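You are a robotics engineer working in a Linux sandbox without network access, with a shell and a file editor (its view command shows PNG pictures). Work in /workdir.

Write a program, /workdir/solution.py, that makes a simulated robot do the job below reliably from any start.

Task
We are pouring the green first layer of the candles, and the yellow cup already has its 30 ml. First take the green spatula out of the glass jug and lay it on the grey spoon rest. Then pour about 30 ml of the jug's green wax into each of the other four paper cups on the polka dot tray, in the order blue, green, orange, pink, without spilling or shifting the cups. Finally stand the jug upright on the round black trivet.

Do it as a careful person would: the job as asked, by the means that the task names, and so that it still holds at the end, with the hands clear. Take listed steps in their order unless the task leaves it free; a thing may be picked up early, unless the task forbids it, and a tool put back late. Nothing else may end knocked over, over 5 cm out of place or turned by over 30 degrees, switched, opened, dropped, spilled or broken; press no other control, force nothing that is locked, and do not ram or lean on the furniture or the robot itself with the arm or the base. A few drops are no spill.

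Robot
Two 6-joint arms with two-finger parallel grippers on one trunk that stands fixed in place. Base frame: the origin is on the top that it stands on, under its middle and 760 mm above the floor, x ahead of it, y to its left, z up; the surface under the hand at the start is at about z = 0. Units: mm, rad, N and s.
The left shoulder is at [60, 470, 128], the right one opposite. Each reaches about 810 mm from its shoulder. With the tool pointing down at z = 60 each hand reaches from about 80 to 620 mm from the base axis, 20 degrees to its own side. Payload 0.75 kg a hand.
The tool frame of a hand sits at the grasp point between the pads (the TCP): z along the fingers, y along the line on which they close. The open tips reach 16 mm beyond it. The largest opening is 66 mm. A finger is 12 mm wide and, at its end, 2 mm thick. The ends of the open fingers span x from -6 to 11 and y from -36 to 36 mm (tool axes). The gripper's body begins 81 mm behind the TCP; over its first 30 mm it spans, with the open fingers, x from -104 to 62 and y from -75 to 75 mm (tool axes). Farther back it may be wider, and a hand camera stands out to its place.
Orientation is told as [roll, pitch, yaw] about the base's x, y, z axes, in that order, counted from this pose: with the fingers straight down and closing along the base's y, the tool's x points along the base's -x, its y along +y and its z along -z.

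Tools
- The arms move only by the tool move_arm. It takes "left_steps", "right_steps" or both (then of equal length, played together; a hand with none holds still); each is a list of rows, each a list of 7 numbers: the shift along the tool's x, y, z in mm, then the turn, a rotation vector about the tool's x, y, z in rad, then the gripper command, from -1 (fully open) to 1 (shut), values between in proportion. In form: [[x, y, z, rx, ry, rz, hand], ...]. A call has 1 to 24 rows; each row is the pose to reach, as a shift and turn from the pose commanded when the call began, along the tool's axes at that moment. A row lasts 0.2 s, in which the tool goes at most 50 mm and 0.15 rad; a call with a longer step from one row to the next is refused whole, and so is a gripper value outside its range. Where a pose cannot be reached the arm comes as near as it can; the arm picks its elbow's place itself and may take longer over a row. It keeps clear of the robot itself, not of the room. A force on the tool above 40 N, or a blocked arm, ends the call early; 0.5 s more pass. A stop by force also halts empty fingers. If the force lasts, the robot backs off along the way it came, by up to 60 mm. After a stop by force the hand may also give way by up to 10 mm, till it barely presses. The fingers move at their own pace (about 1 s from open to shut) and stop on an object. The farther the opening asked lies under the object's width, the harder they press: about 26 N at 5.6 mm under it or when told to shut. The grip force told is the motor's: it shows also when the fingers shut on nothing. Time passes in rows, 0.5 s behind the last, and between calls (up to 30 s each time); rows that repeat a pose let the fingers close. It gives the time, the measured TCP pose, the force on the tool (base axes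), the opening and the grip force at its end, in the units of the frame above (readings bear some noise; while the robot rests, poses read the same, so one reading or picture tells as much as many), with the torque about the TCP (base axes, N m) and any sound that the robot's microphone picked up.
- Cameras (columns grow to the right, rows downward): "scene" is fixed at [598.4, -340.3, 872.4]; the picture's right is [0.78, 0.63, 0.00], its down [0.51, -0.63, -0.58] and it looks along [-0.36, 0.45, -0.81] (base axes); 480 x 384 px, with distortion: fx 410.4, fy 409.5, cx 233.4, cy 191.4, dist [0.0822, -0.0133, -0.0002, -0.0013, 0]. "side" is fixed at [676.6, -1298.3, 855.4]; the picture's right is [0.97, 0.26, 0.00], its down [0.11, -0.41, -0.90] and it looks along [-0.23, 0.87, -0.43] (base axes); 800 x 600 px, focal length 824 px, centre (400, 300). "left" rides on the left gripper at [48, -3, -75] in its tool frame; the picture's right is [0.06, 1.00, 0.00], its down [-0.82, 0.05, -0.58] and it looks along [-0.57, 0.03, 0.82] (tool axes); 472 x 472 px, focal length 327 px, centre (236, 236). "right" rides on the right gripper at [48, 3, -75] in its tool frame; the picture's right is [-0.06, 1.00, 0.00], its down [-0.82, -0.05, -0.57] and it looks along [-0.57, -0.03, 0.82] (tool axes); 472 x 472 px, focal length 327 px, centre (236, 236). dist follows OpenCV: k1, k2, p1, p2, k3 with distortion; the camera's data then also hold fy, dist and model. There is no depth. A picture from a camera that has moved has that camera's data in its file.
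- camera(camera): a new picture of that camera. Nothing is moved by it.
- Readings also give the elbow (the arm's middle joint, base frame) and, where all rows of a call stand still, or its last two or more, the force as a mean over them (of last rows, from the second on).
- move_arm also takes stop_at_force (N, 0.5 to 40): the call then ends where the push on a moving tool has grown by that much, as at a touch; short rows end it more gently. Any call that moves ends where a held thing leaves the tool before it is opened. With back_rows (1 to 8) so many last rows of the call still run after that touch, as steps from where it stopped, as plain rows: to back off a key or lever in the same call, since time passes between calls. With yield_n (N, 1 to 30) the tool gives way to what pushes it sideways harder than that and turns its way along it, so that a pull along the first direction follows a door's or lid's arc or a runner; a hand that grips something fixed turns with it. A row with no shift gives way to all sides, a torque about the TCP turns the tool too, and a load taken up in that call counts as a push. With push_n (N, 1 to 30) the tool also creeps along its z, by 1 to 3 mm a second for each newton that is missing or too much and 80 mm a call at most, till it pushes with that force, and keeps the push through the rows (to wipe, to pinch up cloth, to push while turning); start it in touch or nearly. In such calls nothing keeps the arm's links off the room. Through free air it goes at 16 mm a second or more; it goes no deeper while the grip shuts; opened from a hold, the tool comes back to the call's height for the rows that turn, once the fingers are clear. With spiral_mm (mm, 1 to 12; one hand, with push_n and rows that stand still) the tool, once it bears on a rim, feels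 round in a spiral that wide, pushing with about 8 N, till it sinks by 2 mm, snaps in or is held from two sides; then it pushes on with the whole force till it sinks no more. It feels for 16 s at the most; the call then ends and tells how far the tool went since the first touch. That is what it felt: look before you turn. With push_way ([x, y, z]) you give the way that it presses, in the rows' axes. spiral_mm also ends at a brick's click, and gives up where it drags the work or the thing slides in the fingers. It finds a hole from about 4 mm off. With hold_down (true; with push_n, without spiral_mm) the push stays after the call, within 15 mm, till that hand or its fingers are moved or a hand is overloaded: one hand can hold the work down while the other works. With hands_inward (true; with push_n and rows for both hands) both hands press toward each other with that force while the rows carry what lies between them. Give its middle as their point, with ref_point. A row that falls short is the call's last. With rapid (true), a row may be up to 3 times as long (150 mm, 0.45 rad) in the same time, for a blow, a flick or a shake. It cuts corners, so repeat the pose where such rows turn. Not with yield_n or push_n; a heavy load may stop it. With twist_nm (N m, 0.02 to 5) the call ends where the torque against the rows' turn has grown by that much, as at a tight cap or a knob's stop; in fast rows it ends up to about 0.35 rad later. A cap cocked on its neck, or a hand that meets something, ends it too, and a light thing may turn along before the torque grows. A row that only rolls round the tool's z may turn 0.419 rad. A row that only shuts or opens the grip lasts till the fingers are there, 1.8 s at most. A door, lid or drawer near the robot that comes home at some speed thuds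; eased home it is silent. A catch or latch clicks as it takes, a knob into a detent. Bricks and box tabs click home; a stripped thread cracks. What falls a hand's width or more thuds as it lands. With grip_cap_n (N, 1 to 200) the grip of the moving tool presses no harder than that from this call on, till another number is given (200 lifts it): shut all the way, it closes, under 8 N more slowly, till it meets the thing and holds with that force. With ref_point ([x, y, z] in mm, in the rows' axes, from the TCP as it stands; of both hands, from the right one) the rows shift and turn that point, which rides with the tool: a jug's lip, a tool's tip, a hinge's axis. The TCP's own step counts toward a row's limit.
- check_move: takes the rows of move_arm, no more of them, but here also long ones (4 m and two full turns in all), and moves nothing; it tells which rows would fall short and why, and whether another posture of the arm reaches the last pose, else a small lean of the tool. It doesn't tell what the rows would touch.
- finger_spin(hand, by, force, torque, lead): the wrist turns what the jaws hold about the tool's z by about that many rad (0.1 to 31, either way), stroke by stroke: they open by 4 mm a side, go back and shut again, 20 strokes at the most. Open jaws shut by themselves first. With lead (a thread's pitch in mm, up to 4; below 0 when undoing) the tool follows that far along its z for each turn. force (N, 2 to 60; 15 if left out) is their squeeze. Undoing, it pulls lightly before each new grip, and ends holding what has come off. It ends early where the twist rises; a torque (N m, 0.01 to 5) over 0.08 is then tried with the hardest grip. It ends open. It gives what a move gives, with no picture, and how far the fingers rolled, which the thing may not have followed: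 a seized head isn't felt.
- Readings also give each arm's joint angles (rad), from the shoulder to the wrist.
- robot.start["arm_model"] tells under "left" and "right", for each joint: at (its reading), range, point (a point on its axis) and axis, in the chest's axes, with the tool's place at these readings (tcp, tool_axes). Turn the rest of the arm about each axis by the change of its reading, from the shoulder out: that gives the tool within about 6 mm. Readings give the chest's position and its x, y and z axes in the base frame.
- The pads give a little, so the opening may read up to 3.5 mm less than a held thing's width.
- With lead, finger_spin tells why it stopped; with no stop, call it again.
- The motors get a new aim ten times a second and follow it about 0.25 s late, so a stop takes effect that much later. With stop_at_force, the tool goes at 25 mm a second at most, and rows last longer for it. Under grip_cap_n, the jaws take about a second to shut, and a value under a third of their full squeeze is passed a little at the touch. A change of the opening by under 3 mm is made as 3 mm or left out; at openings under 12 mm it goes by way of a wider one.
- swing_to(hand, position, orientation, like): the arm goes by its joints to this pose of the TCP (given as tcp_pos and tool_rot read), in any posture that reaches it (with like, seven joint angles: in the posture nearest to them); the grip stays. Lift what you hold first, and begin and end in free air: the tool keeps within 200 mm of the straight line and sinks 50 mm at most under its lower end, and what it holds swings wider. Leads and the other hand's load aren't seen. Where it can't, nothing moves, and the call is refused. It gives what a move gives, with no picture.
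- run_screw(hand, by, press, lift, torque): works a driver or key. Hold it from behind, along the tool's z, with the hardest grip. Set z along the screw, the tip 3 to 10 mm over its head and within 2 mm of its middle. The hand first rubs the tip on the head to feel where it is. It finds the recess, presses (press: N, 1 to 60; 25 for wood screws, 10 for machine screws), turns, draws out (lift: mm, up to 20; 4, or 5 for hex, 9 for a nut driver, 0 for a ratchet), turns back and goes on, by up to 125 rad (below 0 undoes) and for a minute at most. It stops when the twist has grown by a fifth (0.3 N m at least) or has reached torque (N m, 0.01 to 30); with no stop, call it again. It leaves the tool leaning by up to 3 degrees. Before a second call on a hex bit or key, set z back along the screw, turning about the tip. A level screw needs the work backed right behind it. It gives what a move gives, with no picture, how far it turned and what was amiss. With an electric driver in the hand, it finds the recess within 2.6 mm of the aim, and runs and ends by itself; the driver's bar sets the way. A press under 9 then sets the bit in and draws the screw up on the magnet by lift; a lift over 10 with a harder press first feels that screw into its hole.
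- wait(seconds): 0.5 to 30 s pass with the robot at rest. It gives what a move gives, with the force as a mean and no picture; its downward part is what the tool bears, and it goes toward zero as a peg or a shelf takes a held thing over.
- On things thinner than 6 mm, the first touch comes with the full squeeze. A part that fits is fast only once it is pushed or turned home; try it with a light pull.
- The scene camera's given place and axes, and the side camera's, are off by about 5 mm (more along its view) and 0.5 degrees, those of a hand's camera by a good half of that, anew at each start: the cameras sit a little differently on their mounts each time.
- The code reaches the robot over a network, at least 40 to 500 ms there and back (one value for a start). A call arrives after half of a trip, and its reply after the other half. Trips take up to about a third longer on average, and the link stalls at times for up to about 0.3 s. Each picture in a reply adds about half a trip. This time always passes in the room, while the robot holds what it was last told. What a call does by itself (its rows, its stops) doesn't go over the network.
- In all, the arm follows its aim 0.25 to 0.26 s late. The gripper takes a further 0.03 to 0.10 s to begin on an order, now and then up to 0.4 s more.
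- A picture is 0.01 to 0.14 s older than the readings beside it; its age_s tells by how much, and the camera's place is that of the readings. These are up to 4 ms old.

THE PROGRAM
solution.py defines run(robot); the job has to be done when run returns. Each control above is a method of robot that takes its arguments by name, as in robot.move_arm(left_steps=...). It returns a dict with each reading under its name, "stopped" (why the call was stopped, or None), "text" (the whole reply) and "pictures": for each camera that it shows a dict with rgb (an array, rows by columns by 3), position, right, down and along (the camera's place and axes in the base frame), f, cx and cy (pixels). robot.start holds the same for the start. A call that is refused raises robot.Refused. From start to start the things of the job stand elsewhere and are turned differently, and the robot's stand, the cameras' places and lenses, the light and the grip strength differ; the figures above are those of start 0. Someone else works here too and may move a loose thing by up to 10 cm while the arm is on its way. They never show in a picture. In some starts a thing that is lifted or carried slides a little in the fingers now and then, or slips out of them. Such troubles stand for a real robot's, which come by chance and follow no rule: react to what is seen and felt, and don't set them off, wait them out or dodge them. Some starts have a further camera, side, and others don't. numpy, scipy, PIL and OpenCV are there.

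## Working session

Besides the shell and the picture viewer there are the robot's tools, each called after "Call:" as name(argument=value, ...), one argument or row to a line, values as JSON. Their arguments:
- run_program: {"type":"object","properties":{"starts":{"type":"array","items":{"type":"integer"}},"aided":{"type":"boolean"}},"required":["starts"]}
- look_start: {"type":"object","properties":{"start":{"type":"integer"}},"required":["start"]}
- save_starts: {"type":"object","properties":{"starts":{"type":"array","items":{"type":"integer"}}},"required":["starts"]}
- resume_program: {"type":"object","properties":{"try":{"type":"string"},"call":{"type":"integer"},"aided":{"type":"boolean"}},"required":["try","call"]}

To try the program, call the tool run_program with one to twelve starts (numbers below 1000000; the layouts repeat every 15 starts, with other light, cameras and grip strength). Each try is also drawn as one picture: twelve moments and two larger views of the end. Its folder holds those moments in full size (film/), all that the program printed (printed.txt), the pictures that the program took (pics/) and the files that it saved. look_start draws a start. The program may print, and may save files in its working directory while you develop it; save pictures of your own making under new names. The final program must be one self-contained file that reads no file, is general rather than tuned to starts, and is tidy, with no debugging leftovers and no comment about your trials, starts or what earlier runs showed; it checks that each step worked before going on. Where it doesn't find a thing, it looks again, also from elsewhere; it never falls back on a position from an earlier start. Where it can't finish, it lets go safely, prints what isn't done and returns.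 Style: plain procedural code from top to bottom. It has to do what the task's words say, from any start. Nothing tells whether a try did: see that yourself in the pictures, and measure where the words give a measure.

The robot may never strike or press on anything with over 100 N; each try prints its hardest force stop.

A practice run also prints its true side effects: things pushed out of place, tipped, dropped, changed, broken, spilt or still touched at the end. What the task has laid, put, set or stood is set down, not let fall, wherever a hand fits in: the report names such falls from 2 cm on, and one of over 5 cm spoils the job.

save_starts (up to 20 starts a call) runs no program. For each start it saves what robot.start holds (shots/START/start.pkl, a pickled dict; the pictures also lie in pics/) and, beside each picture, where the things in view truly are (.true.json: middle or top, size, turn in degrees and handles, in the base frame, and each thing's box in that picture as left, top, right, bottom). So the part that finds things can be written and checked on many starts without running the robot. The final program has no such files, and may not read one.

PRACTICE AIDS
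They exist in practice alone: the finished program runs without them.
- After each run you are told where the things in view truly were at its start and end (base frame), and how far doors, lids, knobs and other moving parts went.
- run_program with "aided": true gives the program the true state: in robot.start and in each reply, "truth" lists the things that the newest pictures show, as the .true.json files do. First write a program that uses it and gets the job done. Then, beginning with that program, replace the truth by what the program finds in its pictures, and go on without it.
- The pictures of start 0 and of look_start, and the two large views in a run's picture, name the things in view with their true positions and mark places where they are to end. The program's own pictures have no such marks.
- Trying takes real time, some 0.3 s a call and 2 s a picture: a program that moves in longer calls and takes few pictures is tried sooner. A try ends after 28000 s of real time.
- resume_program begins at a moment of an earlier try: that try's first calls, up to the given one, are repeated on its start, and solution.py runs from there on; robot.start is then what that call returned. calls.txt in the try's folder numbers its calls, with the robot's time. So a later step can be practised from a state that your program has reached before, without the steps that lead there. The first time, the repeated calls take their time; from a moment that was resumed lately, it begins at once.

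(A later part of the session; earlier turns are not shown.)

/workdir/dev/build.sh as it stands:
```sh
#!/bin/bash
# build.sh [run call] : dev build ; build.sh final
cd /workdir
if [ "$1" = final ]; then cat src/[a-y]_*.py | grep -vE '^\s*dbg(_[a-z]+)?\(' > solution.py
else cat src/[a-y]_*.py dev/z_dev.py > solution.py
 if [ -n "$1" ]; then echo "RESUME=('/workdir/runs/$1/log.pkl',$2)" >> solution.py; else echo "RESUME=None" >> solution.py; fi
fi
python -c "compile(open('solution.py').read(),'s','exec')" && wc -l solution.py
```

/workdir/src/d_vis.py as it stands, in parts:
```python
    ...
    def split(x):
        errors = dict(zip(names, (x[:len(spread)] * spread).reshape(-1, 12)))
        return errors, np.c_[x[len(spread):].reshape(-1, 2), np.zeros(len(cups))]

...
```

Call:
run_program(
  starts=[31000,47311,5162,88013,120404,7775,640026,903,250018,33334,999995,71262],
)

```text
start 31000: the program ran to its end; ended at 462 s after 345 calls; force stops 0; side effects: none; picture: runs/027_start31000/film.png
truly, at the start (base frame, mm): silicone spatula middle [447.0, 195.0, 94.0], turned 73.0 degrees; spoon rest middle [260.0, 270.0, 15.0], turned -90.0 degrees; glass measuring jug middle [448.0, 171.0, 49.0], turned -132.0 degrees; wicked paper cup middle [333.0, -59.0, 44.0], turned 35.0 degrees; wicked paper cup middle [232.0, -29.0, 44.0], turned 1.0 degrees; wicked paper cup middle [289.0, 85.0, 44.0], turned 81.0 degrees; wicked paper cup middle [391.0, 28.0, 44.0], turned 20.0 degrees; trivet top [580.0, 40.0, 18.0], turned -90.0 degrees; candle wick middle [316.0, 97.0, 76.0]; steel wax pitcher middle [363.0, -576.0, 48.0], turned 60.0 degrees; candle wick middle [385.0, -8.0, 77.0]; candle wick middle [348.0, -31.0, 80.0]; left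 hot plate heat dial middle [473.0, -545.0, 43.0], turned to 210.0 degrees (shut 210.0, open 0.0); candle wick middle [220.0, -56.0, 68.0]; craft stick middle [332.0, 415.0, 1.0], turned -66.0 degrees; polka dot tray middle [303.0, -29.0, 20.0], turned -112.0 degrees
truly, at the end (base frame, mm): silicone spatula middle [253.0, 275.0, 17.0], turned 93.0 degrees; spoon rest middle [260.0, 270.0, 15.0], turned -90.0 degrees; glass measuring jug middle [586.0, 63.0, 67.0], turned -96.0 degrees; wicked paper cup middle [333.0, -59.0, 44.0], turned 35.0 degrees; wicked paper cup middle [232.0, -29.0, 44.0], turned 1.0 degrees; wicked paper cup middle [289.0, 85.0, 44.0], turned 81.0 degrees; wicked paper cup middle [391.0, 28.0, 44.0], turned 20.0 degrees; steel wax pitcher middle [363.0, -576.0, 48.0], turned 60.0 degrees; craft stick middle [332.0, 415.0, 1.0], turned -66.0 degrees; craft stick middle [287.0, 447.0, 1.0], turned -81.0 degrees; craft stick middle [262.0, 419.0, 1.0], turned -88.0 degrees; steel wax pitcher middle [477.0, 456.0, 48.0], turned 10.0 degrees; craft stick middle [247.0, 441.0, 1.0], turned -90.0 degrees; craft stick middle [232.0, 424.0, 1.0], turned -91.0 degrees; left hot plate heat dial middle [473.0, -545.0, 43.0], turned to 210.0 degrees (shut 210.0, open 0.0); craft stick middle [220.0, 435.0, 1.0], turned -92.0 degrees
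truly, parts that move: left hot plate heat dial turns from 210 (shut) to 0 (open) degrees: 210 at the start, 210 to 210 on the way, 210 at the end
blue cup: 32 ml
green cup: 31 ml
orange cup: 29 ml
pink cup: 30 ml

start 47311: the program ran to its end; ended at 418 s after 312 calls; force stops 0; side effects: none; picture: runs/027_start47311/film.png
truly, at the start (base frame, mm): silicone spatula middle [447.0, 195.0, 94.0], turned 73.0 degrees; spoon rest middle [260.0, 270.0, 15.0], turned -90.0 degrees; glass measuring jug middle [448.0, 171.0, 49.0], turned -132.0 degrees; wicked paper cup middle [333.0, -59.0, 44.0], turned 35.0 degrees; wicked paper cup middle [246.0, -58.0, 44.0], turned -50.0 degrees; wicked paper cup middle [285.0, 60.0, 44.0], turned 8.0 degrees; wicked paper cup middle [391.0, 28.0, 44.0], turned 20.0 degrees; trivet top [580.0, 40.0, 18.0], turned -90.0 degrees; candle wick middle [348.0, -32.0, 80.0]; candle wick middle [304.0, 37.0, 76.0]; candle wick middle [218.0, -66.0, 68.0]; candle wick middle [385.0, -8.0, 77.0]; candle wick middle [347.0, -146.0, 82.0]; wicked paper cup middle [317.0, -149.0, 44.0], turned -65.0 degrees; polka dot tray middle [303.0, -29.0, 20.0], turned -112.0 degrees; craft stick middle [332.0, 415.0, 1.0], turned -66.0 degrees
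truly, at the end (base frame, mm): silicone spatula middle [262.0, 273.0, 18.0], turned 90.0 degrees; spoon rest middle [264.0, 270.0, 15.0], turned -91.0 degrees; glass measuring jug middle [581.0, 58.0, 67.0], turned -93.0 degrees; wicked paper cup middle [333.0, -59.0, 44.0], turned 35.0 degrees; wicked paper cup middle [246.0, -58.0, 44.0], turned -50.0 degrees; wicked paper cup middle [285.0, 60.0, 44.0], turned 8.0 degrees; wicked paper cup middle [391.0, 28.0, 44.0], turned 20.0 degrees; trivet top [580.0, 40.0, 18.0], turned -90.0 degrees; steel wax pitcher middle [363.0, -576.0, 48.0], turned 60.0 degrees; craft stick middle [332.0, 415.0, 1.0], turned -66.0 degrees; craft stick middle [287.0, 447.0, 1.0], turned -81.0 degrees; steel wax pitcher middle [477.0, 456.0, 48.0], turned 10.0 degrees; craft stick middle [262.0, 419.0, 1.0], turned -88.0 degrees; left hot plate heat dial middle [473.0, -545.0, 43.0], turned to 210.0 degrees (shut 210.0, open 0.0); craft stick middle [247.0, 441.0, 1.0], turned -90.0 degrees; craft stick middle [233.0, 424.0, 1.0], turned -92.0 degrees
truly, parts that move: left hot plate heat dial turns from 210 (shut) to 0 (open) degrees: 210 at the start, 210 to 210 on the way, 210 at the end
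blue cup: 29 ml
green cup: 29 ml
orange cup: 31 ml
pink cup: 30 ml

start 5162: the program ran to its end; ended at 490 s after 315 calls; force stops 0; side effects: none; picture: runs/027_start5162/film.png
truly, at the start (base frame, mm): silicone spatula middle [447.0, 195.0, 94.0], turned 73.0 degrees; spoon rest middle [260.0, 270.0, 15.0], turned -90.0 degrees; glass measuring jug middle [448.0, 171.0, 49.0], turned -132.0 degrees; wicked paper cup middle [333.0, -59.0, 44.0], turned 35.0 degrees; wicked paper cup middle [246.0, -58.0, 44.0], turned -50.0 degrees; wicked paper cup middle [283.0, 57.0, 44.0], turned -120.0 degrees; wicked paper cup middle [391.0, 28.0, 44.0], turned 20.0 degrees; trivet top [580.0, 40.0, 18.0], turned -90.0 degrees; candle wick middle [348.0, -32.0, 80.0]; candle wick middle [218.0, -66.0, 68.0]; candle wick middle [347.0, -146.0, 82.0]; candle wick middle [385.0, -8.0, 77.0]; candle wick middle [253.0, 56.0, 76.0]; wicked paper cup middle [317.0, -149.0, 44.0], turned -65.0 degrees; polka dot tray middle [303.0, -29.0, 20.0], turned -112.0 degrees; craft stick middle [332.0, 415.0, 1.0], turned -66.0 degrees
truly, at the end (base frame, mm): silicone spatula middle [262.0, 274.0, 18.0], turned 89.0 degrees; spoon rest middle [264.0, 270.0, 15.0], turned -90.0 degrees; glass measuring jug middle [590.0, 64.0, 67.0], turned -97.0 degrees; wicked paper cup middle [333.0, -59.0, 44.0], turned 35.0 degrees; wicked paper cup middle [246.0, -58.0, 44.0], turned -50.0 degrees; wicked paper cup middle [283.0, 57.0, 44.0], turned -120.0 degrees; wicked paper cup middle [391.0, 28.0, 44.0], turned 20.0 degrees; trivet top [580.0, 40.0, 18.0], turned -90.0 degrees; steel wax pitcher middle [363.0, -576.0, 48.0], turned 60.0 degrees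; craft stick middle [332.0, 415.0, 1.0], turned -66.0 degrees; craft stick middle [287.0, 447.0, 1.0], turned -81.0 degrees; steel wax pitcher middle [477.0, 456.0, 48.0], turned 10.0 degrees; craft stick middle [262.0, 419.0, 1.0], turned -88.0 degrees; left hot plate heat dial middle [473.0, -545.0, 43.0], turned to 210.0 degrees (shut 210.0, open 0.0); craft stick middle [247.0, 441.0, 1.0], turned -90.0 degrees; craft stick middle [233.0, 424.0, 1.0], turned -92.0 degrees
truly, parts that move: left hot plate heat dial turns from 210 (shut) to 0 (open) degrees: 210 at the start, 210 to 210 on the way, 210 at the end
blue cup: 31 ml
green cup: 28 ml
orange cup: 28 ml
pink cup: 30 ml

start 88013: the program ran to its end; ended at 451 s after 324 calls; force stops 0; side effects: none; picture: runs/027_start88013/film.png
truly, at the start (base frame, mm): silicone spatula middle [447.0, 195.0, 94.0], turned 73.0 degrees; spoon rest middle [260.0, 270.0, 15.0], turned -90.0 degrees; glass measuring jug middle [448.0, 171.0, 49.0], turned -132.0 degrees; wicked paper cup middle [333.0, -59.0, 44.0], turned 35.0 degrees; wicked paper cup middle [213.0, -77.0, 44.0], turned -177.0 degrees; wicked paper cup middle [287.0, 34.0, 44.0], turned -10.0 degrees; wicked paper cup middle [391.0, 28.0, 44.0], turned 20.0 degrees; trivet top [580.0, 40.0, 18.0], turned -90.0 degrees; candle wick middle [348.0, -32.0, 80.0]; candle wick middle [298.0, 6.0, 76.0]; candle wick middle [225.0, -50.0, 68.0]; candle wick middle [347.0, -146.0, 82.0]; candle wick middle [385.0, -8.0, 77.0]; wicked paper cup middle [317.0, -149.0, 44.0], turned -65.0 degrees; polka dot tray middle [303.0, -29.0, 20.0], turned -112.0 degrees; craft stick middle [332.0, 415.0, 1.0], turned -66.0 degrees
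truly, at the end (base frame, mm): silicone spatula middle [261.0, 275.0, 18.0], turned 90.0 degrees; spoon rest middle [264.0, 270.0, 15.0], turned -90.0 degrees; glass measuring jug middle [581.0, 56.0, 67.0], turned -95.0 degrees; wicked paper cup middle [333.0, -59.0, 44.0], turned 35.0 degrees; wicked paper cup middle [213.0, -77.0, 44.0], turned -177.0 degrees; wicked paper cup middle [287.0, 34.0, 44.0], turned -10.0 degrees; wicked paper cup middle [391.0, 28.0, 44.0], turned 20.0 degrees; trivet top [580.0, 40.0, 18.0], turned -90.0 degrees; steel wax pitcher middle [363.0, -576.0, 48.0], turned 60.0 degrees; craft stick middle [332.0, 415.0, 1.0], turned -66.0 degrees; craft stick middle [287.0, 447.0, 1.0], turned -81.0 degrees; steel wax pitcher middle [477.0, 456.0, 48.0], turned 10.0 degrees; craft stick middle [262.0, 419.0, 1.0], turned -88.0 degrees; left hot plate heat dial middle [473.0, -545.0, 43.0], turned to 210.0 degrees (shut 210.0, open 0.0); craft stick middle [247.0, 441.0, 1.0], turned -90.0 degrees; craft stick middle [233.0, 424.0, 1.0], turned -92.0 degrees
truly, parts that move: left hot plate heat dial turns from 210 (shut) to 0 (open) degrees: 210 at the start, 210 to 210 on the way, 210 at the end
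blue cup: 28 ml
green cup: 30 ml
orange cup: 31 ml
pink cup: 30 ml

start 120404: the program ran to its end; ended at 647 s after 362 calls; force stops 0; side effects: none; picture: runs/027_start120404/film.png
truly, at the start (base frame, mm): silicone spatula middle [447.0, 195.0, 94.0], turned 73.0 degrees; spoon rest middle [260.0, 270.0, 15.0], turned -90.0 degrees; glass measuring jug middle [448.0, 171.0, 49.0], turned -132.0 degrees; wicked paper cup middle [333.0, -59.0, 44.0], turned 35.0 degrees; wicked paper cup middle [246.0, -58.0, 44.0], turned -50.0 degrees; wicked paper cup middle [291.0, 78.0, 44.0], turned 4.0 degrees; wicked paper cup middle [391.0, 28.0, 44.0], turned 20.0 degrees; trivet top [580.0, 40.0, 18.0], turned -90.0 degrees; candle wick middle [348.0, -32.0, 80.0]; candle wick middle [218.0, -66.0, 68.0]; candle wick middle [347.0, -146.0, 82.0]; candle wick middle [385.0, -8.0, 77.0]; candle wick middle [309.0, 54.0, 76.0]; wicked paper cup middle [317.0, -149.0, 44.0], turned -65.0 degrees; polka dot tray middle [303.0, -29.0, 20.0], turned -112.0 degrees; craft stick middle [332.0, 415.0, 1.0], turned -66.0 degrees
truly, at the end (base frame, mm): silicone spatula middle [263.0, 276.0, 18.0], turned 90.0 degrees; spoon rest middle [264.0, 270.0, 15.0], turned -90.0 degrees; glass measuring jug middle [582.0, 67.0, 67.0], turned -89.0 degrees; wicked paper cup middle [333.0, -59.0, 44.0], turned 35.0 degrees; wicked paper cup middle [246.0, -58.0, 44.0], turned -50.0 degrees; wicked paper cup middle [291.0, 78.0, 44.0], turned 4.0 degrees; wicked paper cup middle [391.0, 28.0, 44.0], turned 20.0 degrees; trivet top [580.0, 40.0, 18.0], turned -90.0 degrees; steel wax pitcher middle [363.0, -576.0, 48.0], turned 60.0 degrees; steel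 wax pitcher middle [477.0, 456.0, 48.0], turned 10.0 degrees; craft stick middle [332.0, 415.0, 1.0], turned -66.0 degrees; craft stick middle [287.0, 447.0, 1.0], turned -81.0 degrees; left hot plate heat dial middle [473.0, -545.0, 43.0], turned to 210.0 degrees (shut 210.0, open 0.0); craft stick middle [262.0, 419.0, 1.0], turned -88.0 degrees; craft stick middle [247.0, 441.0, 1.0], turned -90.0 degrees; craft stick middle [233.0, 424.0, 1.0], turned -92.0 degrees
truly, parts that move: left hot plate heat dial turns from 210 (shut) to 0 (open) degrees: 210 at the start, 210 to 210 on the way, 210 at the end
blue cup: 28 ml
green cup: 29 ml
orange cup: 27 ml
pink cup: 27 ml

start 7775: the program ran to its end; ended at 393 s after 306 calls; force stops 0; side effects: none; picture: runs/027_start7775/film.png
truly, at the start (base frame, mm): silicone spatula middle [447.0, 195.0, 94.0], turned 73.0 degrees; spoon rest middle [260.0, 270.0, 15.0], turned -90.0 degrees; glass measuring jug middle [448.0, 171.0, 49.0], turned -132.0 degrees; wicked paper cup middle [333.0, -59.0, 44.0], turned 35.0 degrees; wicked paper cup middle [246.0, -58.0, 44.0], turned -50.0 degrees; wicked paper cup middle [291.0, 54.0, 44.0], turned 1.0 degrees; wicked paper cup middle [391.0, 28.0, 44.0], turned 20.0 degrees; trivet top [580.0, 40.0, 18.0], turned -90.0 degrees; candle wick middle [348.0, -32.0, 80.0]; candle wick middle [347.0, -146.0, 82.0]; candle wick middle [218.0, -66.0, 68.0]; candle wick middle [307.0, 29.0, 76.0]; candle wick middle [385.0, -8.0, 77.0]; wicked paper cup middle [317.0, -149.0, 44.0], turned -65.0 degrees; polka dot tray middle [303.0, -29.0, 20.0], turned -112.0 degrees; craft stick middle [332.0, 415.0, 1.0], turned -66.0 degrees
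truly, at the end (base frame, mm): silicone spatula middle [258.0, 272.0, 17.0], turned 91.0 degrees; spoon rest middle [259.0, 270.0, 15.0], turned -89.0 degrees; glass measuring jug middle [584.0, 62.0, 67.0], turned -95.0 degrees; wicked paper cup middle [333.0, -59.0, 44.0], turned 35.0 degrees; wicked paper cup middle [246.0, -58.0, 44.0], turned -50.0 degrees; wicked paper cup middle [291.0, 54.0, 44.0], turned 1.0 degrees; wicked paper cup middle [391.0, 28.0, 44.0], turned 20.0 degrees; trivet top [580.0, 40.0, 18.0], turned -90.0 degrees; steel wax pitcher middle [363.0, -576.0, 48.0], turned 60.0 degrees; craft stick middle [332.0, 415.0, 1.0], turned -66.0 degrees; craft stick middle [287.0, 447.0, 1.0], turned -81.0 degrees; steel wax pitcher middle [477.0, 456.0, 48.0], turned 10.0 degrees; craft stick middle [262.0, 419.0, 1.0], turned -88.0 degrees; craft stick middle [247.0, 441.0, 1.0], turned -90.0 degrees; left hot plate heat dial middle [473.0, -545.0, 43.0], turned to 210.0 degrees (shut 210.0, open 0.0); craft stick middle [233.0, 424.0, 1.0], turned -92.0 degrees
truly, parts that move: left hot plate heat dial turns from 210 (shut) to 0 (open) degrees: 210 at the start, 210 to 210 on the way, 210 at the end
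blue cup: 33 ml
green cup: 31 ml
orange cup: 29 ml
pink cup: 29 ml

start 640026: the program ran to its end; ended at 422 s after 310 calls; force stops 0; side effects: none; picture: runs/027_start640026/film.png
truly, at the start (base frame, mm): silicone spatula middle [447.0, 195.0, 94.0], turned 73.0 degrees; spoon rest middle [260.0, 270.0, 15.0], turned -90.0 degrees; glass measuring jug middle [448.0, 171.0, 49.0], turned -132.0 degrees; wicked paper cup middle [333.0, -59.0, 44.0], turned 35.0 degrees; wicked paper cup middle [246.0, -58.0, 44.0], turned -50.0 degrees; wicked paper cup middle [283.0, 74.0, 44.0], turned 84.0 degrees; wicked paper cup middle [391.0, 28.0, 44.0], turned 20.0 degrees; trivet top [580.0, 40.0, 18.0], turned -90.0 degrees; candle wick middle [348.0, -32.0, 80.0]; candle wick middle [218.0, -66.0, 68.0]; candle wick middle [347.0, -146.0, 82.0]; candle wick middle [385.0, -8.0, 77.0]; candle wick middle [310.0, 87.0, 76.0]; wicked paper cup middle [317.0, -149.0, 44.0], turned -65.0 degrees; polka dot tray middle [303.0, -29.0, 20.0], turned -112.0 degrees; craft stick middle [332.0, 415.0, 1.0], turned -66.0 degrees
truly, at the end (base frame, mm): silicone spatula middle [261.0, 275.0, 18.0], turned 91.0 degrees; spoon rest middle [264.0, 270.0, 15.0], turned -90.0 degrees; glass measuring jug middle [585.0, 59.0, 67.0], turned -99.0 degrees; wicked paper cup middle [333.0, -59.0, 44.0], turned 35.0 degrees; wicked paper cup middle [246.0, -58.0, 44.0], turned -50.0 degrees; wicked paper cup middle [283.0, 74.0, 44.0], turned 84.0 degrees; wicked paper cup middle [391.0, 28.0, 44.0], turned 20.0 degrees; trivet top [580.0, 40.0, 18.0], turned -90.0 degrees; steel wax pitcher middle [363.0, -576.0, 48.0], turned 60.0 degrees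; craft stick middle [332.0, 415.0, 1.0], turned -66.0 degrees; craft stick middle [287.0, 447.0, 1.0], turned -81.0 degrees; steel wax pitcher middle [477.0, 456.0, 48.0], turned 10.0 degrees; craft stick middle [262.0, 419.0, 1.0], turned -88.0 degrees; craft stick middle [247.0, 441.0, 1.0], turned -90.0 degrees; left hot plate heat dial middle [473.0, -545.0, 43.0], turned to 210.0 degrees (shut 210.0, open 0.0); craft stick middle [233.0, 424.0, 1.0], turned -92.0 degrees
truly, parts that move: left hot plate heat dial turns from 210 (shut) to 0 (open) degrees: 210 at the start, 210 to 210 on the way, 210 at the end
blue cup: 33 ml
green cup: 30 ml
orange cup: 31 ml
pink cup: 30 ml

start 903: the program ran to its end; ended at 557 s after 321 calls; force stops 0; side effects: none; picture: runs/027_start903/film.png
truly, at the start (base frame, mm): silicone spatula middle [447.0, 195.0, 94.0], turned 73.0 degrees; spoon rest middle [260.0, 270.0, 15.0], turned -90.0 degrees; glass measuring jug middle [448.0, 171.0, 49.0], turned -132.0 degrees; wicked paper cup middle [333.0, -59.0, 44.0], turned 35.0 degrees; wicked paper cup middle [246.0, -58.0, 44.0], turned -50.0 degrees; wicked paper cup middle [285.0, 64.0, 44.0], turned -12.0 degrees; wicked paper cup middle [391.0, 28.0, 44.0], turned 20.0 degrees; trivet top [580.0, 40.0, 18.0], turned -90.0 degrees; candle wick middle [348.0, -32.0, 80.0]; candle wick middle [347.0, -146.0, 82.0]; candle wick middle [218.0, -66.0, 68.0]; candle wick middle [295.0, 36.0, 76.0]; candle wick middle [385.0, -8.0, 77.0]; wicked paper cup middle [317.0, -149.0, 44.0], turned -65.0 degrees; polka dot tray middle [303.0, -29.0, 20.0], turned -112.0 degrees; craft stick middle [332.0, 415.0, 1.0], turned -66.0 degrees
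truly, at the end (base frame, mm): silicone spatula middle [262.0, 274.0, 18.0], turned 90.0 degrees; spoon rest middle [263.0, 269.0, 15.0], turned -89.0 degrees; glass measuring jug middle [584.0, 58.0, 67.0], turned -100.0 degrees; wicked paper cup middle [333.0, -59.0, 44.0], turned 35.0 degrees; wicked paper cup middle [246.0, -58.0, 44.0], turned -50.0 degrees; wicked paper cup middle [285.0, 64.0, 44.0], turned -12.0 degrees; wicked paper cup middle [391.0, 28.0, 44.0], turned 20.0 degrees; trivet top [580.0, 40.0, 18.0], turned -90.0 degrees; steel wax pitcher middle [363.0, -576.0, 48.0], turned 60.0 degrees; steel wax pitcher middle [477.0, 456.0, 48.0], turned 10.0 degrees; craft stick middle [332.0, 415.0, 1.0], turned -66.0 degrees; craft stick middle [287.0, 447.0, 1.0], turned -81.0 degrees; craft stick middle [262.0, 419.0, 1.0], turned -88.0 degrees; craft stick middle [247.0, 441.0, 1.0], turned -90.0 degrees; left hot plate heat dial middle [473.0, -545.0, 43.0], turned to 210.0 degrees (shut 210.0, open 0.0); craft stick middle [233.0, 424.0, 1.0], turned -92.0 degrees
truly, parts that move: left hot plate heat dial turns from 210 (shut) to 0 (open) degrees: 210 at the start, 210 to 210 on the way, 210 at the end
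blue cup: 28 ml
green cup: 28 ml
orange cup: 31 ml
pink cup: 29 ml

start 250018: the program ran to its end; ended at 439 s after 319 calls; force stops 0; side effects: none; picture: runs/027_start250018/film.png
truly, at the start (base frame, mm): silicone spatula middle [447.0, 195.0, 94.0], turned 73.0 degrees; spoon rest middle [260.0, 270.0, 15.0], turned -90.0 degrees; glass measuring jug middle [448.0, 171.0, 49.0], turned -132.0 degrees; wicked paper cup middle [333.0, -59.0, 44.0], turned 35.0 degrees; wicked paper cup middle [216.0, -85.0, 44.0], turned 6.0 degrees; wicked paper cup middle [287.0, 34.0, 44.0], turned -10.0 degrees; wicked paper cup middle [391.0, 28.0, 44.0], turned 20.0 degrees; trivet top [580.0, 40.0, 18.0], turned -90.0 degrees; candle wick middle [348.0, -31.0, 80.0]; candle wick middle [347.0, -146.0, 82.0]; candle wick middle [298.0, 6.0, 76.0]; candle wick middle [206.0, -113.0, 68.0]; candle wick middle [385.0, -8.0, 77.0]; wicked paper cup middle [317.0, -149.0, 44.0], turned -65.0 degrees; polka dot tray middle [303.0, -29.0, 20.0], turned -112.0 degrees; craft stick middle [332.0, 415.0, 1.0], turned -66.0 degrees
truly, at the end (base frame, mm): silicone spatula middle [255.0, 276.0, 17.0], turned 90.0 degrees; spoon rest middle [260.0, 270.0, 15.0], turned -90.0 degrees; glass measuring jug middle [584.0, 60.0, 67.0], turned -97.0 degrees; wicked paper cup middle [333.0, -59.0, 44.0], turned 35.0 degrees; wicked paper cup middle [216.0, -85.0, 44.0], turned 6.0 degrees; wicked paper cup middle [287.0, 34.0, 44.0], turned -10.0 degrees; wicked paper cup middle [391.0, 28.0, 44.0], turned 20.0 degrees; steel wax pitcher middle [363.0, -576.0, 48.0], turned 60.0 degrees; craft stick middle [332.0, 415.0, 1.0], turned -66.0 degrees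; steel wax pitcher middle [477.0, 456.0, 48.0], turned 10.0 degrees; craft stick middle [287.0, 447.0, 1.0], turned -81.0 degrees; left hot plate heat dial middle [473.0, -545.0, 43.0], turned to 210.0 degrees (shut 210.0, open 0.0); craft stick middle [262.0, 419.0, 1.0], turned -88.0 degrees; craft stick middle [247.0, 441.0, 1.0], turned -90.0 degrees; craft stick middle [232.0, 424.0, 1.0], turned -91.0 degrees; craft stick middle [220.0, 435.0, 1.0], turned -92.0 degrees
truly, parts that move: left hot plate heat dial turns from 210 (shut) to 0 (open) degrees: 210 at the start, 210 to 210 on the way, 210 at the end
blue cup: 29 ml
green cup: 31 ml
orange cup: 32 ml
pink cup: 28 ml

start 33334: the program ran to its end; ended at 561 s after 389 calls; force stops 0; side effects: none; picture: runs/027_start33334/film.png
truly, at the start (base frame, mm): silicone spatula middle [447.0, 195.0, 94.0], turned 73.0 degrees; spoon rest middle [260.0, 270.0, 15.0], turned -90.0 degrees; glass measuring jug middle [448.0, 171.0, 49.0], turned -132.0 degrees; wicked paper cup middle [333.0, -59.0, 44.0], turned 35.0 degrees; wicked paper cup middle [246.0, -58.0, 44.0], turned -50.0 degrees; wicked paper cup middle [282.0, 57.0, 44.0], turned 34.0 degrees; wicked paper cup middle [391.0, 28.0, 44.0], turned 20.0 degrees; trivet top [580.0, 40.0, 18.0], turned -90.0 degrees; candle wick middle [348.0, -32.0, 80.0]; candle wick middle [347.0, -146.0, 82.0]; candle wick middle [218.0, -66.0, 68.0]; candle wick middle [385.0, -8.0, 77.0]; candle wick middle [309.0, 45.0, 76.0]; wicked paper cup middle [317.0, -149.0, 44.0], turned -65.0 degrees; polka dot tray middle [303.0, -29.0, 20.0], turned -112.0 degrees; craft stick middle [332.0, 415.0, 1.0], turned -66.0 degrees
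truly, at the end (base frame, mm): silicone spatula middle [263.0, 275.0, 18.0], turned 91.0 degrees; spoon rest middle [264.0, 270.0, 15.0], turned -90.0 degrees; glass measuring jug middle [586.0, 68.0, 67.0], turned -96.0 degrees; wicked paper cup middle [333.0, -59.0, 44.0], turned 35.0 degrees; wicked paper cup middle [246.0, -58.0, 44.0], turned -50.0 degrees; wicked paper cup middle [282.0, 57.0, 44.0], turned 34.0 degrees; wicked paper cup middle [391.0, 28.0, 44.0], turned 20.0 degrees; trivet top [580.0, 40.0, 18.0], turned -90.0 degrees; steel wax pitcher middle [363.0, -576.0, 48.0], turned 60.0 degrees; steel wax pitcher middle [477.0, 456.0, 48.0], turned 10.0 degrees; craft stick middle [332.0, 415.0, 1.0], turned -66.0 degrees; left hot plate heat dial middle [473.0, -545.0, 43.0], turned to 210.0 degrees (shut 210.0, open 0.0); craft stick middle [287.0, 447.0, 1.0], turned -81.0 degrees; craft stick middle [262.0, 419.0, 1.0], turned -88.0 degrees; craft stick middle [247.0, 441.0, 1.0], turned -90.0 degrees; craft stick middle [233.0, 424.0, 1.0], turned -92.0 degrees
truly, parts that move: left hot plate heat dial turns from 210 (shut) to 0 (open) degrees: 210 at the start, 210 to 210 on the way, 210 at the end
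blue cup: 30 ml
green cup: 32 ml
orange cup: 30 ml
pink cup: 28 ml

start 999995: the program ran to its end; ended at 460 s after 316 calls; force stops 0; side effects: none; picture: runs/027_start999995/film.png
truly, at the start (base frame, mm): silicone spatula middle [447.0, 195.0, 94.0], turned 73.0 degrees; spoon rest middle [260.0, 270.0, 15.0], turned -90.0 degrees; glass measuring jug middle [448.0, 171.0, 49.0], turned -132.0 degrees; wicked paper cup middle [333.0, -59.0, 44.0], turned 35.0 degrees; wicked paper cup middle [246.0, -58.0, 44.0], turned -50.0 degrees; wicked paper cup middle [291.0, 54.0, 44.0], turned 1.0 degrees; wicked paper cup middle [391.0, 28.0, 44.0], turned 20.0 degrees; trivet top [580.0, 40.0, 18.0], turned -90.0 degrees; candle wick middle [348.0, -31.0, 80.0]; candle wick middle [307.0, 29.0, 76.0]; candle wick middle [218.0, -66.0, 68.0]; candle wick middle [347.0, -146.0, 82.0]; candle wick middle [385.0, -8.0, 77.0]; wicked paper cup middle [317.0, -149.0, 44.0], turned -65.0 degrees; polka dot tray middle [303.0, -29.0, 20.0], turned -112.0 degrees; craft stick middle [332.0, 415.0, 1.0], turned -66.0 degrees
truly, at the end (base frame, mm): silicone spatula middle [264.0, 274.0, 18.0], turned 90.0 degrees; spoon rest middle [264.0, 270.0, 15.0], turned -90.0 degrees; glass measuring jug middle [583.0, 60.0, 67.0], turned -96.0 degrees; wicked paper cup middle [333.0, -59.0, 44.0], turned 35.0 degrees; wicked paper cup middle [246.0, -58.0, 44.0], turned -50.0 degrees; wicked paper cup middle [291.0, 54.0, 44.0], turned 1.0 degrees; wicked paper cup middle [391.0, 28.0, 44.0], turned 20.0 degrees; trivet top [580.0, 40.0, 18.0], turned -90.0 degrees; steel wax pitcher middle [363.0, -576.0, 48.0], turned 60.0 degrees; craft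 stick middle [332.0, 415.0, 1.0], turned -66.0 degrees; craft stick middle [287.0, 447.0, 1.0], turned -81.0 degrees; steel wax pitcher middle [477.0, 456.0, 48.0], turned 10.0 degrees; craft stick middle [262.0, 419.0, 1.0], turned -88.0 degrees; craft stick middle [247.0, 441.0, 1.0], turned -90.0 degrees; left hot plate heat dial middle [473.0, -545.0, 43.0], turned to 210.0 degrees (shut 210.0, open 0.0); craft stick middle [232.0, 424.0, 1.0], turned -91.0 degrees
truly, parts that move: left hot plate heat dial turns from 210 (shut) to 0 (open) degrees: 210 at the start, 210 to 210 on the way, 210 at the end
blue cup: 30 ml
green cup: 30 ml
orange cup: 28 ml
pink cup: 29 ml

start 71262: the program ran to its end; ended at 424 s after 311 calls; force stops 0; side effects: none; picture: runs/027_start71262/film.png
truly, at the start (base frame, mm): silicone spatula middle [447.0, 195.0, 94.0], turned 73.0 degrees; spoon rest middle [260.0, 270.0, 15.0], turned -90.0 degrees; glass measuring jug middle [448.0, 171.0, 49.0], turned -132.0 degrees; wicked paper cup middle [333.0, -59.0, 44.0], turned 35.0 degrees; wicked paper cup middle [246.0, -58.0, 44.0], turned -50.0 degrees; wicked paper cup middle [272.0, 59.0, 44.0], turned -2.0 degrees; wicked paper cup middle [391.0, 28.0, 44.0], turned 20.0 degrees; trivet top [580.0, 40.0, 18.0], turned -90.0 degrees; candle wick middle [348.0, -31.0, 80.0]; candle wick middle [287.0, 33.0, 76.0]; candle wick middle [218.0, -66.0, 68.0]; candle wick middle [347.0, -146.0, 82.0]; candle wick middle [385.0, -8.0, 77.0]; wicked paper cup middle [317.0, -149.0, 44.0], turned -65.0 degrees; polka dot tray middle [303.0, -29.0, 20.0], turned -112.0 degrees; craft stick middle [332.0, 415.0, 1.0], turned -66.0 degrees
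truly, at the end (base frame, mm): silicone spatula middle [262.0, 277.0, 18.0], turned 89.0 degrees; spoon rest middle [265.0, 270.0, 15.0], turned -91.0 degrees; glass measuring jug middle [579.0, 56.0, 67.0], turned -97.0 degrees; wicked paper cup middle [333.0, -59.0, 44.0], turned 35.0 degrees; wicked paper cup middle [246.0, -58.0, 44.0], turned -50.0 degrees; wicked paper cup middle [272.0, 59.0, 44.0], turned -2.0 degrees; wicked paper cup middle [391.0, 28.0, 44.0], turned 20.0 degrees; trivet top [580.0, 40.0, 18.0], turned -90.0 degrees; steel wax pitcher middle [363.0, -576.0, 48.0], turned 60.0 degrees; steel wax pitcher middle [477.0, 456.0, 48.0], turned 10.0 degrees; craft stick middle [332.0, 415.0, 1.0], turned -66.0 degrees; craft stick middle [287.0, 447.0, 1.0], turned -81.0 degrees; craft stick middle [263.0, 419.0, 1.0], turned -87.0 degrees; left hot plate heat dial middle [473.0, -545.0, 43.0], turned to 210.0 degrees (shut 210.0, open 0.0); craft stick middle [247.0, 441.0, 1.0], turned -90.0 degrees; craft stick middle [232.0, 424.0, 1.0], turned -91.0 degrees
truly, parts that move: left hot plate heat dial turns from 210 (shut) to 0 (open) degrees: 210 at the start, 210 to 210 on the way, 210 at the end
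blue cup: 29 ml
green cup: 31 ml
orange cup: 29 ml
pink cup: 30 ml
```

```bash
cd /workdir && ls runs/027_start33334 runs/027_start33334/film; ls runs/027_start33334/pics | grep -c png; python - <<'E'
import glob,re,os,itertools
for s in (47311,31000,120404,33334):
    d=f'runs/027_start{s}'; calls=[l.split() for l in open(d+'/calls.txt')]
    pics=sorted(f for f in os.listdir(d+'/pics') if f.endswith('.png'))
    seq=[re.sub(r'\d+_|\.png','',f)[0] for f in pics]
    print(s,'pics:',' '.join(k+str(len(list(g))) for k,g in itertools.groupby(seq)),'| waits at',[c[0] for c in calls if c[-1]=='wait'],'of',len(calls))
E
```

```text
runs/027_start33334:
calls.txt
film
film.png
pics
printed.txt
solution.py

runs/027_start33334/film:
00_0s.png
01_19s.png
02_41s.png
03_78s.png
04_104s.png
05_139s.png
06_183s.png
07_227s.png
08_270s.png
09_382s.png
10_472s.png
11_561s.png
150
47311 pics: l1 r1 s3 r5 l5 s1 l2 s1 l5 r1 s1 l5 r76 s1 r3 l3 | waits at ['53', '147', '191', '235', '279'] of 312
31000 pics: l1 r1 s3 r5 l5 s1 l10 s1 l10 r1 s1 l5 r78 s1 r3 l3 | waits at ['82', '173', '217', '263', '312'] of 345
120404 pics: l1 r1 s3 r5 l5 s1 l10 s1 l23 r1 s1 l5 r70 s1 r6 l3 | waits at ['109', '197', '241', '279', '319', '322', '324'] of 362
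33334 pics: l1 r1 s3 r5 l5 s1 l4 s1 l29 s1 l11 r1 s1 l5 r74 s1 r3 l3 | waits at ['135', '214', '260', '306', '356'] of 389
```

View /workdir/runs/027_start33334/film.png

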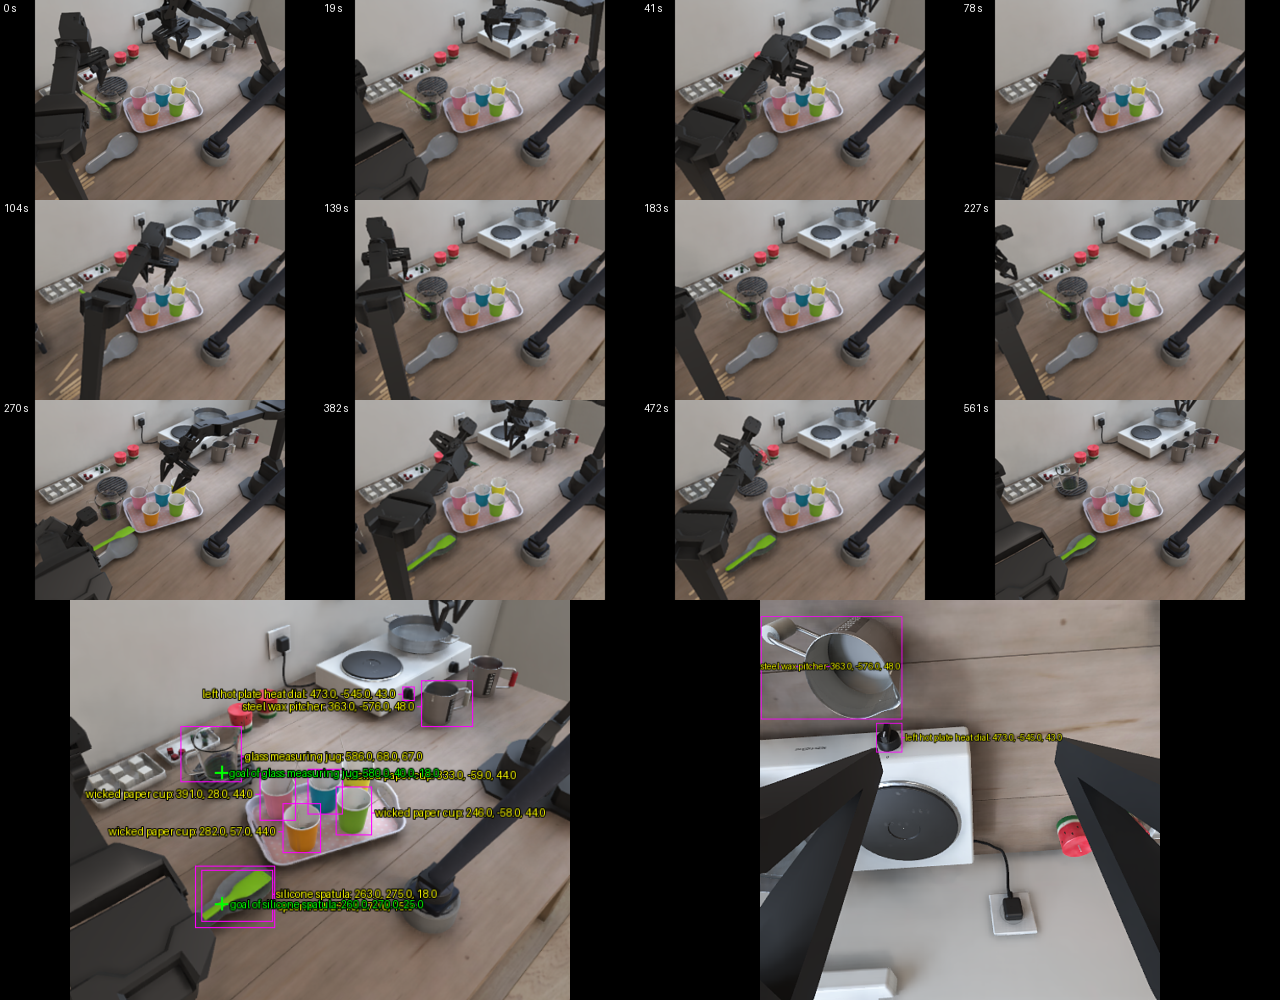

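```bash
cd /workdir && cp solution.py dev/final_027.py && cp -r src dev/src_v6 && dev/build.sh
```

```text
1351 solution.py
```

Call:
run_program(
  starts=[33334,120404,31000],
  aided=true,
)

```text
start 33334: the program ran to its end; ended at 834 s after 519 calls; force stops 0; side effects: none; picture: runs/028_start33334/film.png
truly, at the start (base frame, mm): silicone spatula middle [447.0, 195.0, 94.0], turned 73.0 degrees; spoon rest middle [260.0, 270.0, 15.0], turned -90.0 degrees; glass measuring jug middle [448.0, 171.0, 49.0], turned -132.0 degrees; wicked paper cup middle [333.0, -59.0, 44.0], turned 35.0 degrees; wicked paper cup middle [246.0, -58.0, 44.0], turned -50.0 degrees; wicked paper cup middle [282.0, 57.0, 44.0], turned 34.0 degrees; wicked paper cup middle [391.0, 28.0, 44.0], turned 20.0 degrees; trivet top [580.0, 40.0, 18.0], turned -90.0 degrees; candle wick middle [348.0, -32.0, 80.0]; candle wick middle [347.0, -146.0, 82.0]; candle wick middle [218.0, -66.0, 68.0]; candle wick middle [385.0, -8.0, 77.0]; candle wick middle [309.0, 45.0, 76.0]; wicked paper cup middle [317.0, -149.0, 44.0], turned -65.0 degrees; polka dot tray middle [303.0, -29.0, 20.0], turned -112.0 degrees; craft stick middle [332.0, 415.0, 1.0], turned -66.0 degrees
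truly, at the end (base frame, mm): silicone spatula middle [263.0, 276.0, 18.0], turned 91.0 degrees; spoon rest middle [265.0, 270.0, 15.0], turned -91.0 degrees; glass measuring jug middle [588.0, 63.0, 67.0], turned -97.0 degrees; wicked paper cup middle [333.0, -59.0, 44.0], turned 35.0 degrees; wicked paper cup middle [246.0, -58.0, 44.0], turned -50.0 degrees; wicked paper cup middle [282.0, 57.0, 44.0], turned 34.0 degrees; wicked paper cup middle [391.0, 28.0, 44.0], turned 20.0 degrees; trivet top [580.0, 40.0, 18.0], turned -90.0 degrees; steel wax pitcher middle [363.0, -576.0, 48.0], turned 60.0 degrees; steel wax pitcher middle [477.0, 456.0, 48.0], turned 10.0 degrees; craft stick middle [332.0, 415.0, 1.0], turned -66.0 degrees; left hot plate heat dial middle [473.0, -545.0, 43.0], turned to 210.0 degrees (shut 210.0, open 0.0); craft stick middle [287.0, 447.0, 1.0], turned -81.0 degrees; craft stick middle [262.0, 419.0, 1.0], turned -88.0 degrees; craft stick middle [247.0, 441.0, 1.0], turned -90.0 degrees; craft stick middle [233.0, 424.0, 1.0], turned -92.0 degrees
truly, parts that move: left hot plate heat dial turns from 210 (shut) to 0 (open) degrees: 210 at the start, 210 to 210 on the way, 210 at the end
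blue cup: 31 ml
green cup: 33 ml
orange cup: 31 ml
pink cup: 30 ml

start 120404: the program ran to its end; ended at 566 s after 336 calls; force stops 0; side effects: none; picture: runs/028_start120404/film.png
truly, at the start (base frame, mm): silicone spatula middle [447.0, 195.0, 94.0], turned 73.0 degrees; spoon rest middle [260.0, 270.0, 15.0], turned -90.0 degrees; glass measuring jug middle [448.0, 171.0, 49.0], turned -132.0 degrees; wicked paper cup middle [333.0, -59.0, 44.0], turned 35.0 degrees; wicked paper cup middle [246.0, -58.0, 44.0], turned -50.0 degrees; wicked paper cup middle [291.0, 78.0, 44.0], turned 4.0 degrees; wicked paper cup middle [391.0, 28.0, 44.0], turned 20.0 degrees; trivet top [580.0, 40.0, 18.0], turned -90.0 degrees; candle wick middle [348.0, -32.0, 80.0]; candle wick middle [218.0, -66.0, 68.0]; candle wick middle [347.0, -146.0, 82.0]; candle wick middle [385.0, -8.0, 77.0]; candle wick middle [309.0, 54.0, 76.0]; wicked paper cup middle [317.0, -149.0, 44.0], turned -65.0 degrees; polka dot tray middle [303.0, -29.0, 20.0], turned -112.0 degrees; craft stick middle [332.0, 415.0, 1.0], turned -66.0 degrees
truly, at the end (base frame, mm): silicone spatula middle [263.0, 275.0, 18.0], turned 89.0 degrees; spoon rest middle [264.0, 270.0, 15.0], turned -90.0 degrees; glass measuring jug middle [585.0, 60.0, 67.0], turned -94.0 degrees; wicked paper cup middle [333.0, -59.0, 44.0], turned 35.0 degrees; wicked paper cup middle [246.0, -58.0, 44.0], turned -50.0 degrees; wicked paper cup middle [291.0, 78.0, 44.0], turned 4.0 degrees; wicked paper cup middle [391.0, 28.0, 44.0], turned 20.0 degrees; trivet top [580.0, 40.0, 18.0], turned -90.0 degrees; steel wax pitcher middle [363.0, -576.0, 48.0], turned 60.0 degrees; steel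 wax pitcher middle [477.0, 456.0, 48.0], turned 10.0 degrees; craft stick middle [332.0, 415.0, 1.0], turned -66.0 degrees; craft stick middle [287.0, 447.0, 1.0], turned -81.0 degrees; left hot plate heat dial middle [473.0, -545.0, 43.0], turned to 210.0 degrees (shut 210.0, open 0.0); craft stick middle [262.0, 419.0, 1.0], turned -88.0 degrees; craft stick middle [247.0, 441.0, 1.0], turned -90.0 degrees; craft stick middle [233.0, 424.0, 1.0], turned -92.0 degrees
truly, parts that move: left hot plate heat dial turns from 210 (shut) to 0 (open) degrees: 210 at the start, 210 to 210 on the way, 210 at the end
blue cup: 30 ml
green cup: 28 ml
orange cup: 29 ml
pink cup: 29 ml

start 31000: the program ran to its end; ended at 459 s after 338 calls; force stops 0; side effects: none; picture: runs/028_start31000/film.png
truly, at the start (base frame, mm): silicone spatula middle [447.0, 195.0, 94.0], turned 73.0 degrees; spoon rest middle [260.0, 270.0, 15.0], turned -90.0 degrees; glass measuring jug middle [448.0, 171.0, 49.0], turned -132.0 degrees; wicked paper cup middle [333.0, -59.0, 44.0], turned 35.0 degrees; wicked paper cup middle [232.0, -29.0, 44.0], turned 1.0 degrees; wicked paper cup middle [289.0, 85.0, 44.0], turned 81.0 degrees; wicked paper cup middle [391.0, 28.0, 44.0], turned 20.0 degrees; trivet top [580.0, 40.0, 18.0], turned -90.0 degrees; candle wick middle [316.0, 97.0, 76.0]; steel wax pitcher middle [363.0, -576.0, 48.0], turned 60.0 degrees; candle wick middle [385.0, -8.0, 77.0]; candle wick middle [348.0, -31.0, 80.0]; left hot plate heat dial middle [473.0, -545.0, 43.0], turned to 210.0 degrees (shut 210.0, open 0.0); candle wick middle [220.0, -56.0, 68.0]; craft stick middle [332.0, 415.0, 1.0], turned -66.0 degrees; polka dot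 tray middle [303.0, -29.0, 20.0], turned -112.0 degrees
truly, at the end (base frame, mm): silicone spatula middle [256.0, 273.0, 17.0], turned 90.0 degrees; spoon rest middle [260.0, 270.0, 15.0], turned -91.0 degrees; glass measuring jug middle [587.0, 64.0, 67.0], turned -96.0 degrees; wicked paper cup middle [333.0, -59.0, 44.0], turned 35.0 degrees; wicked paper cup middle [232.0, -29.0, 44.0], turned 1.0 degrees; wicked paper cup middle [289.0, 85.0, 44.0], turned 81.0 degrees; wicked paper cup middle [391.0, 28.0, 44.0], turned 20.0 degrees; steel wax pitcher middle [363.0, -576.0, 48.0], turned 60.0 degrees; craft stick middle [332.0, 415.0, 1.0], turned -66.0 degrees; craft stick middle [287.0, 447.0, 1.0], turned -81.0 degrees; craft stick middle [263.0, 419.0, 1.0], turned -87.0 degrees; steel wax pitcher middle [477.0, 456.0, 48.0], turned 10.0 degrees; craft stick middle [247.0, 441.0, 1.0], turned -90.0 degrees; left hot plate heat dial middle [473.0, -545.0, 43.0], turned to 210.0 degrees (shut 210.0, open 0.0); craft stick middle [232.0, 424.0, 1.0], turned -91.0 degrees; craft stick middle [220.0, 435.0, 1.0], turned -92.0 degrees
truly, parts that move: left hot plate heat dial turns from 210 (shut) to 0 (open) degrees: 210 at the start, 210 to 210 on the way, 210 at the end
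blue cup: 30 ml
green cup: 31 ml
orange cup: 30 ml
pink cup: 29 ml
```

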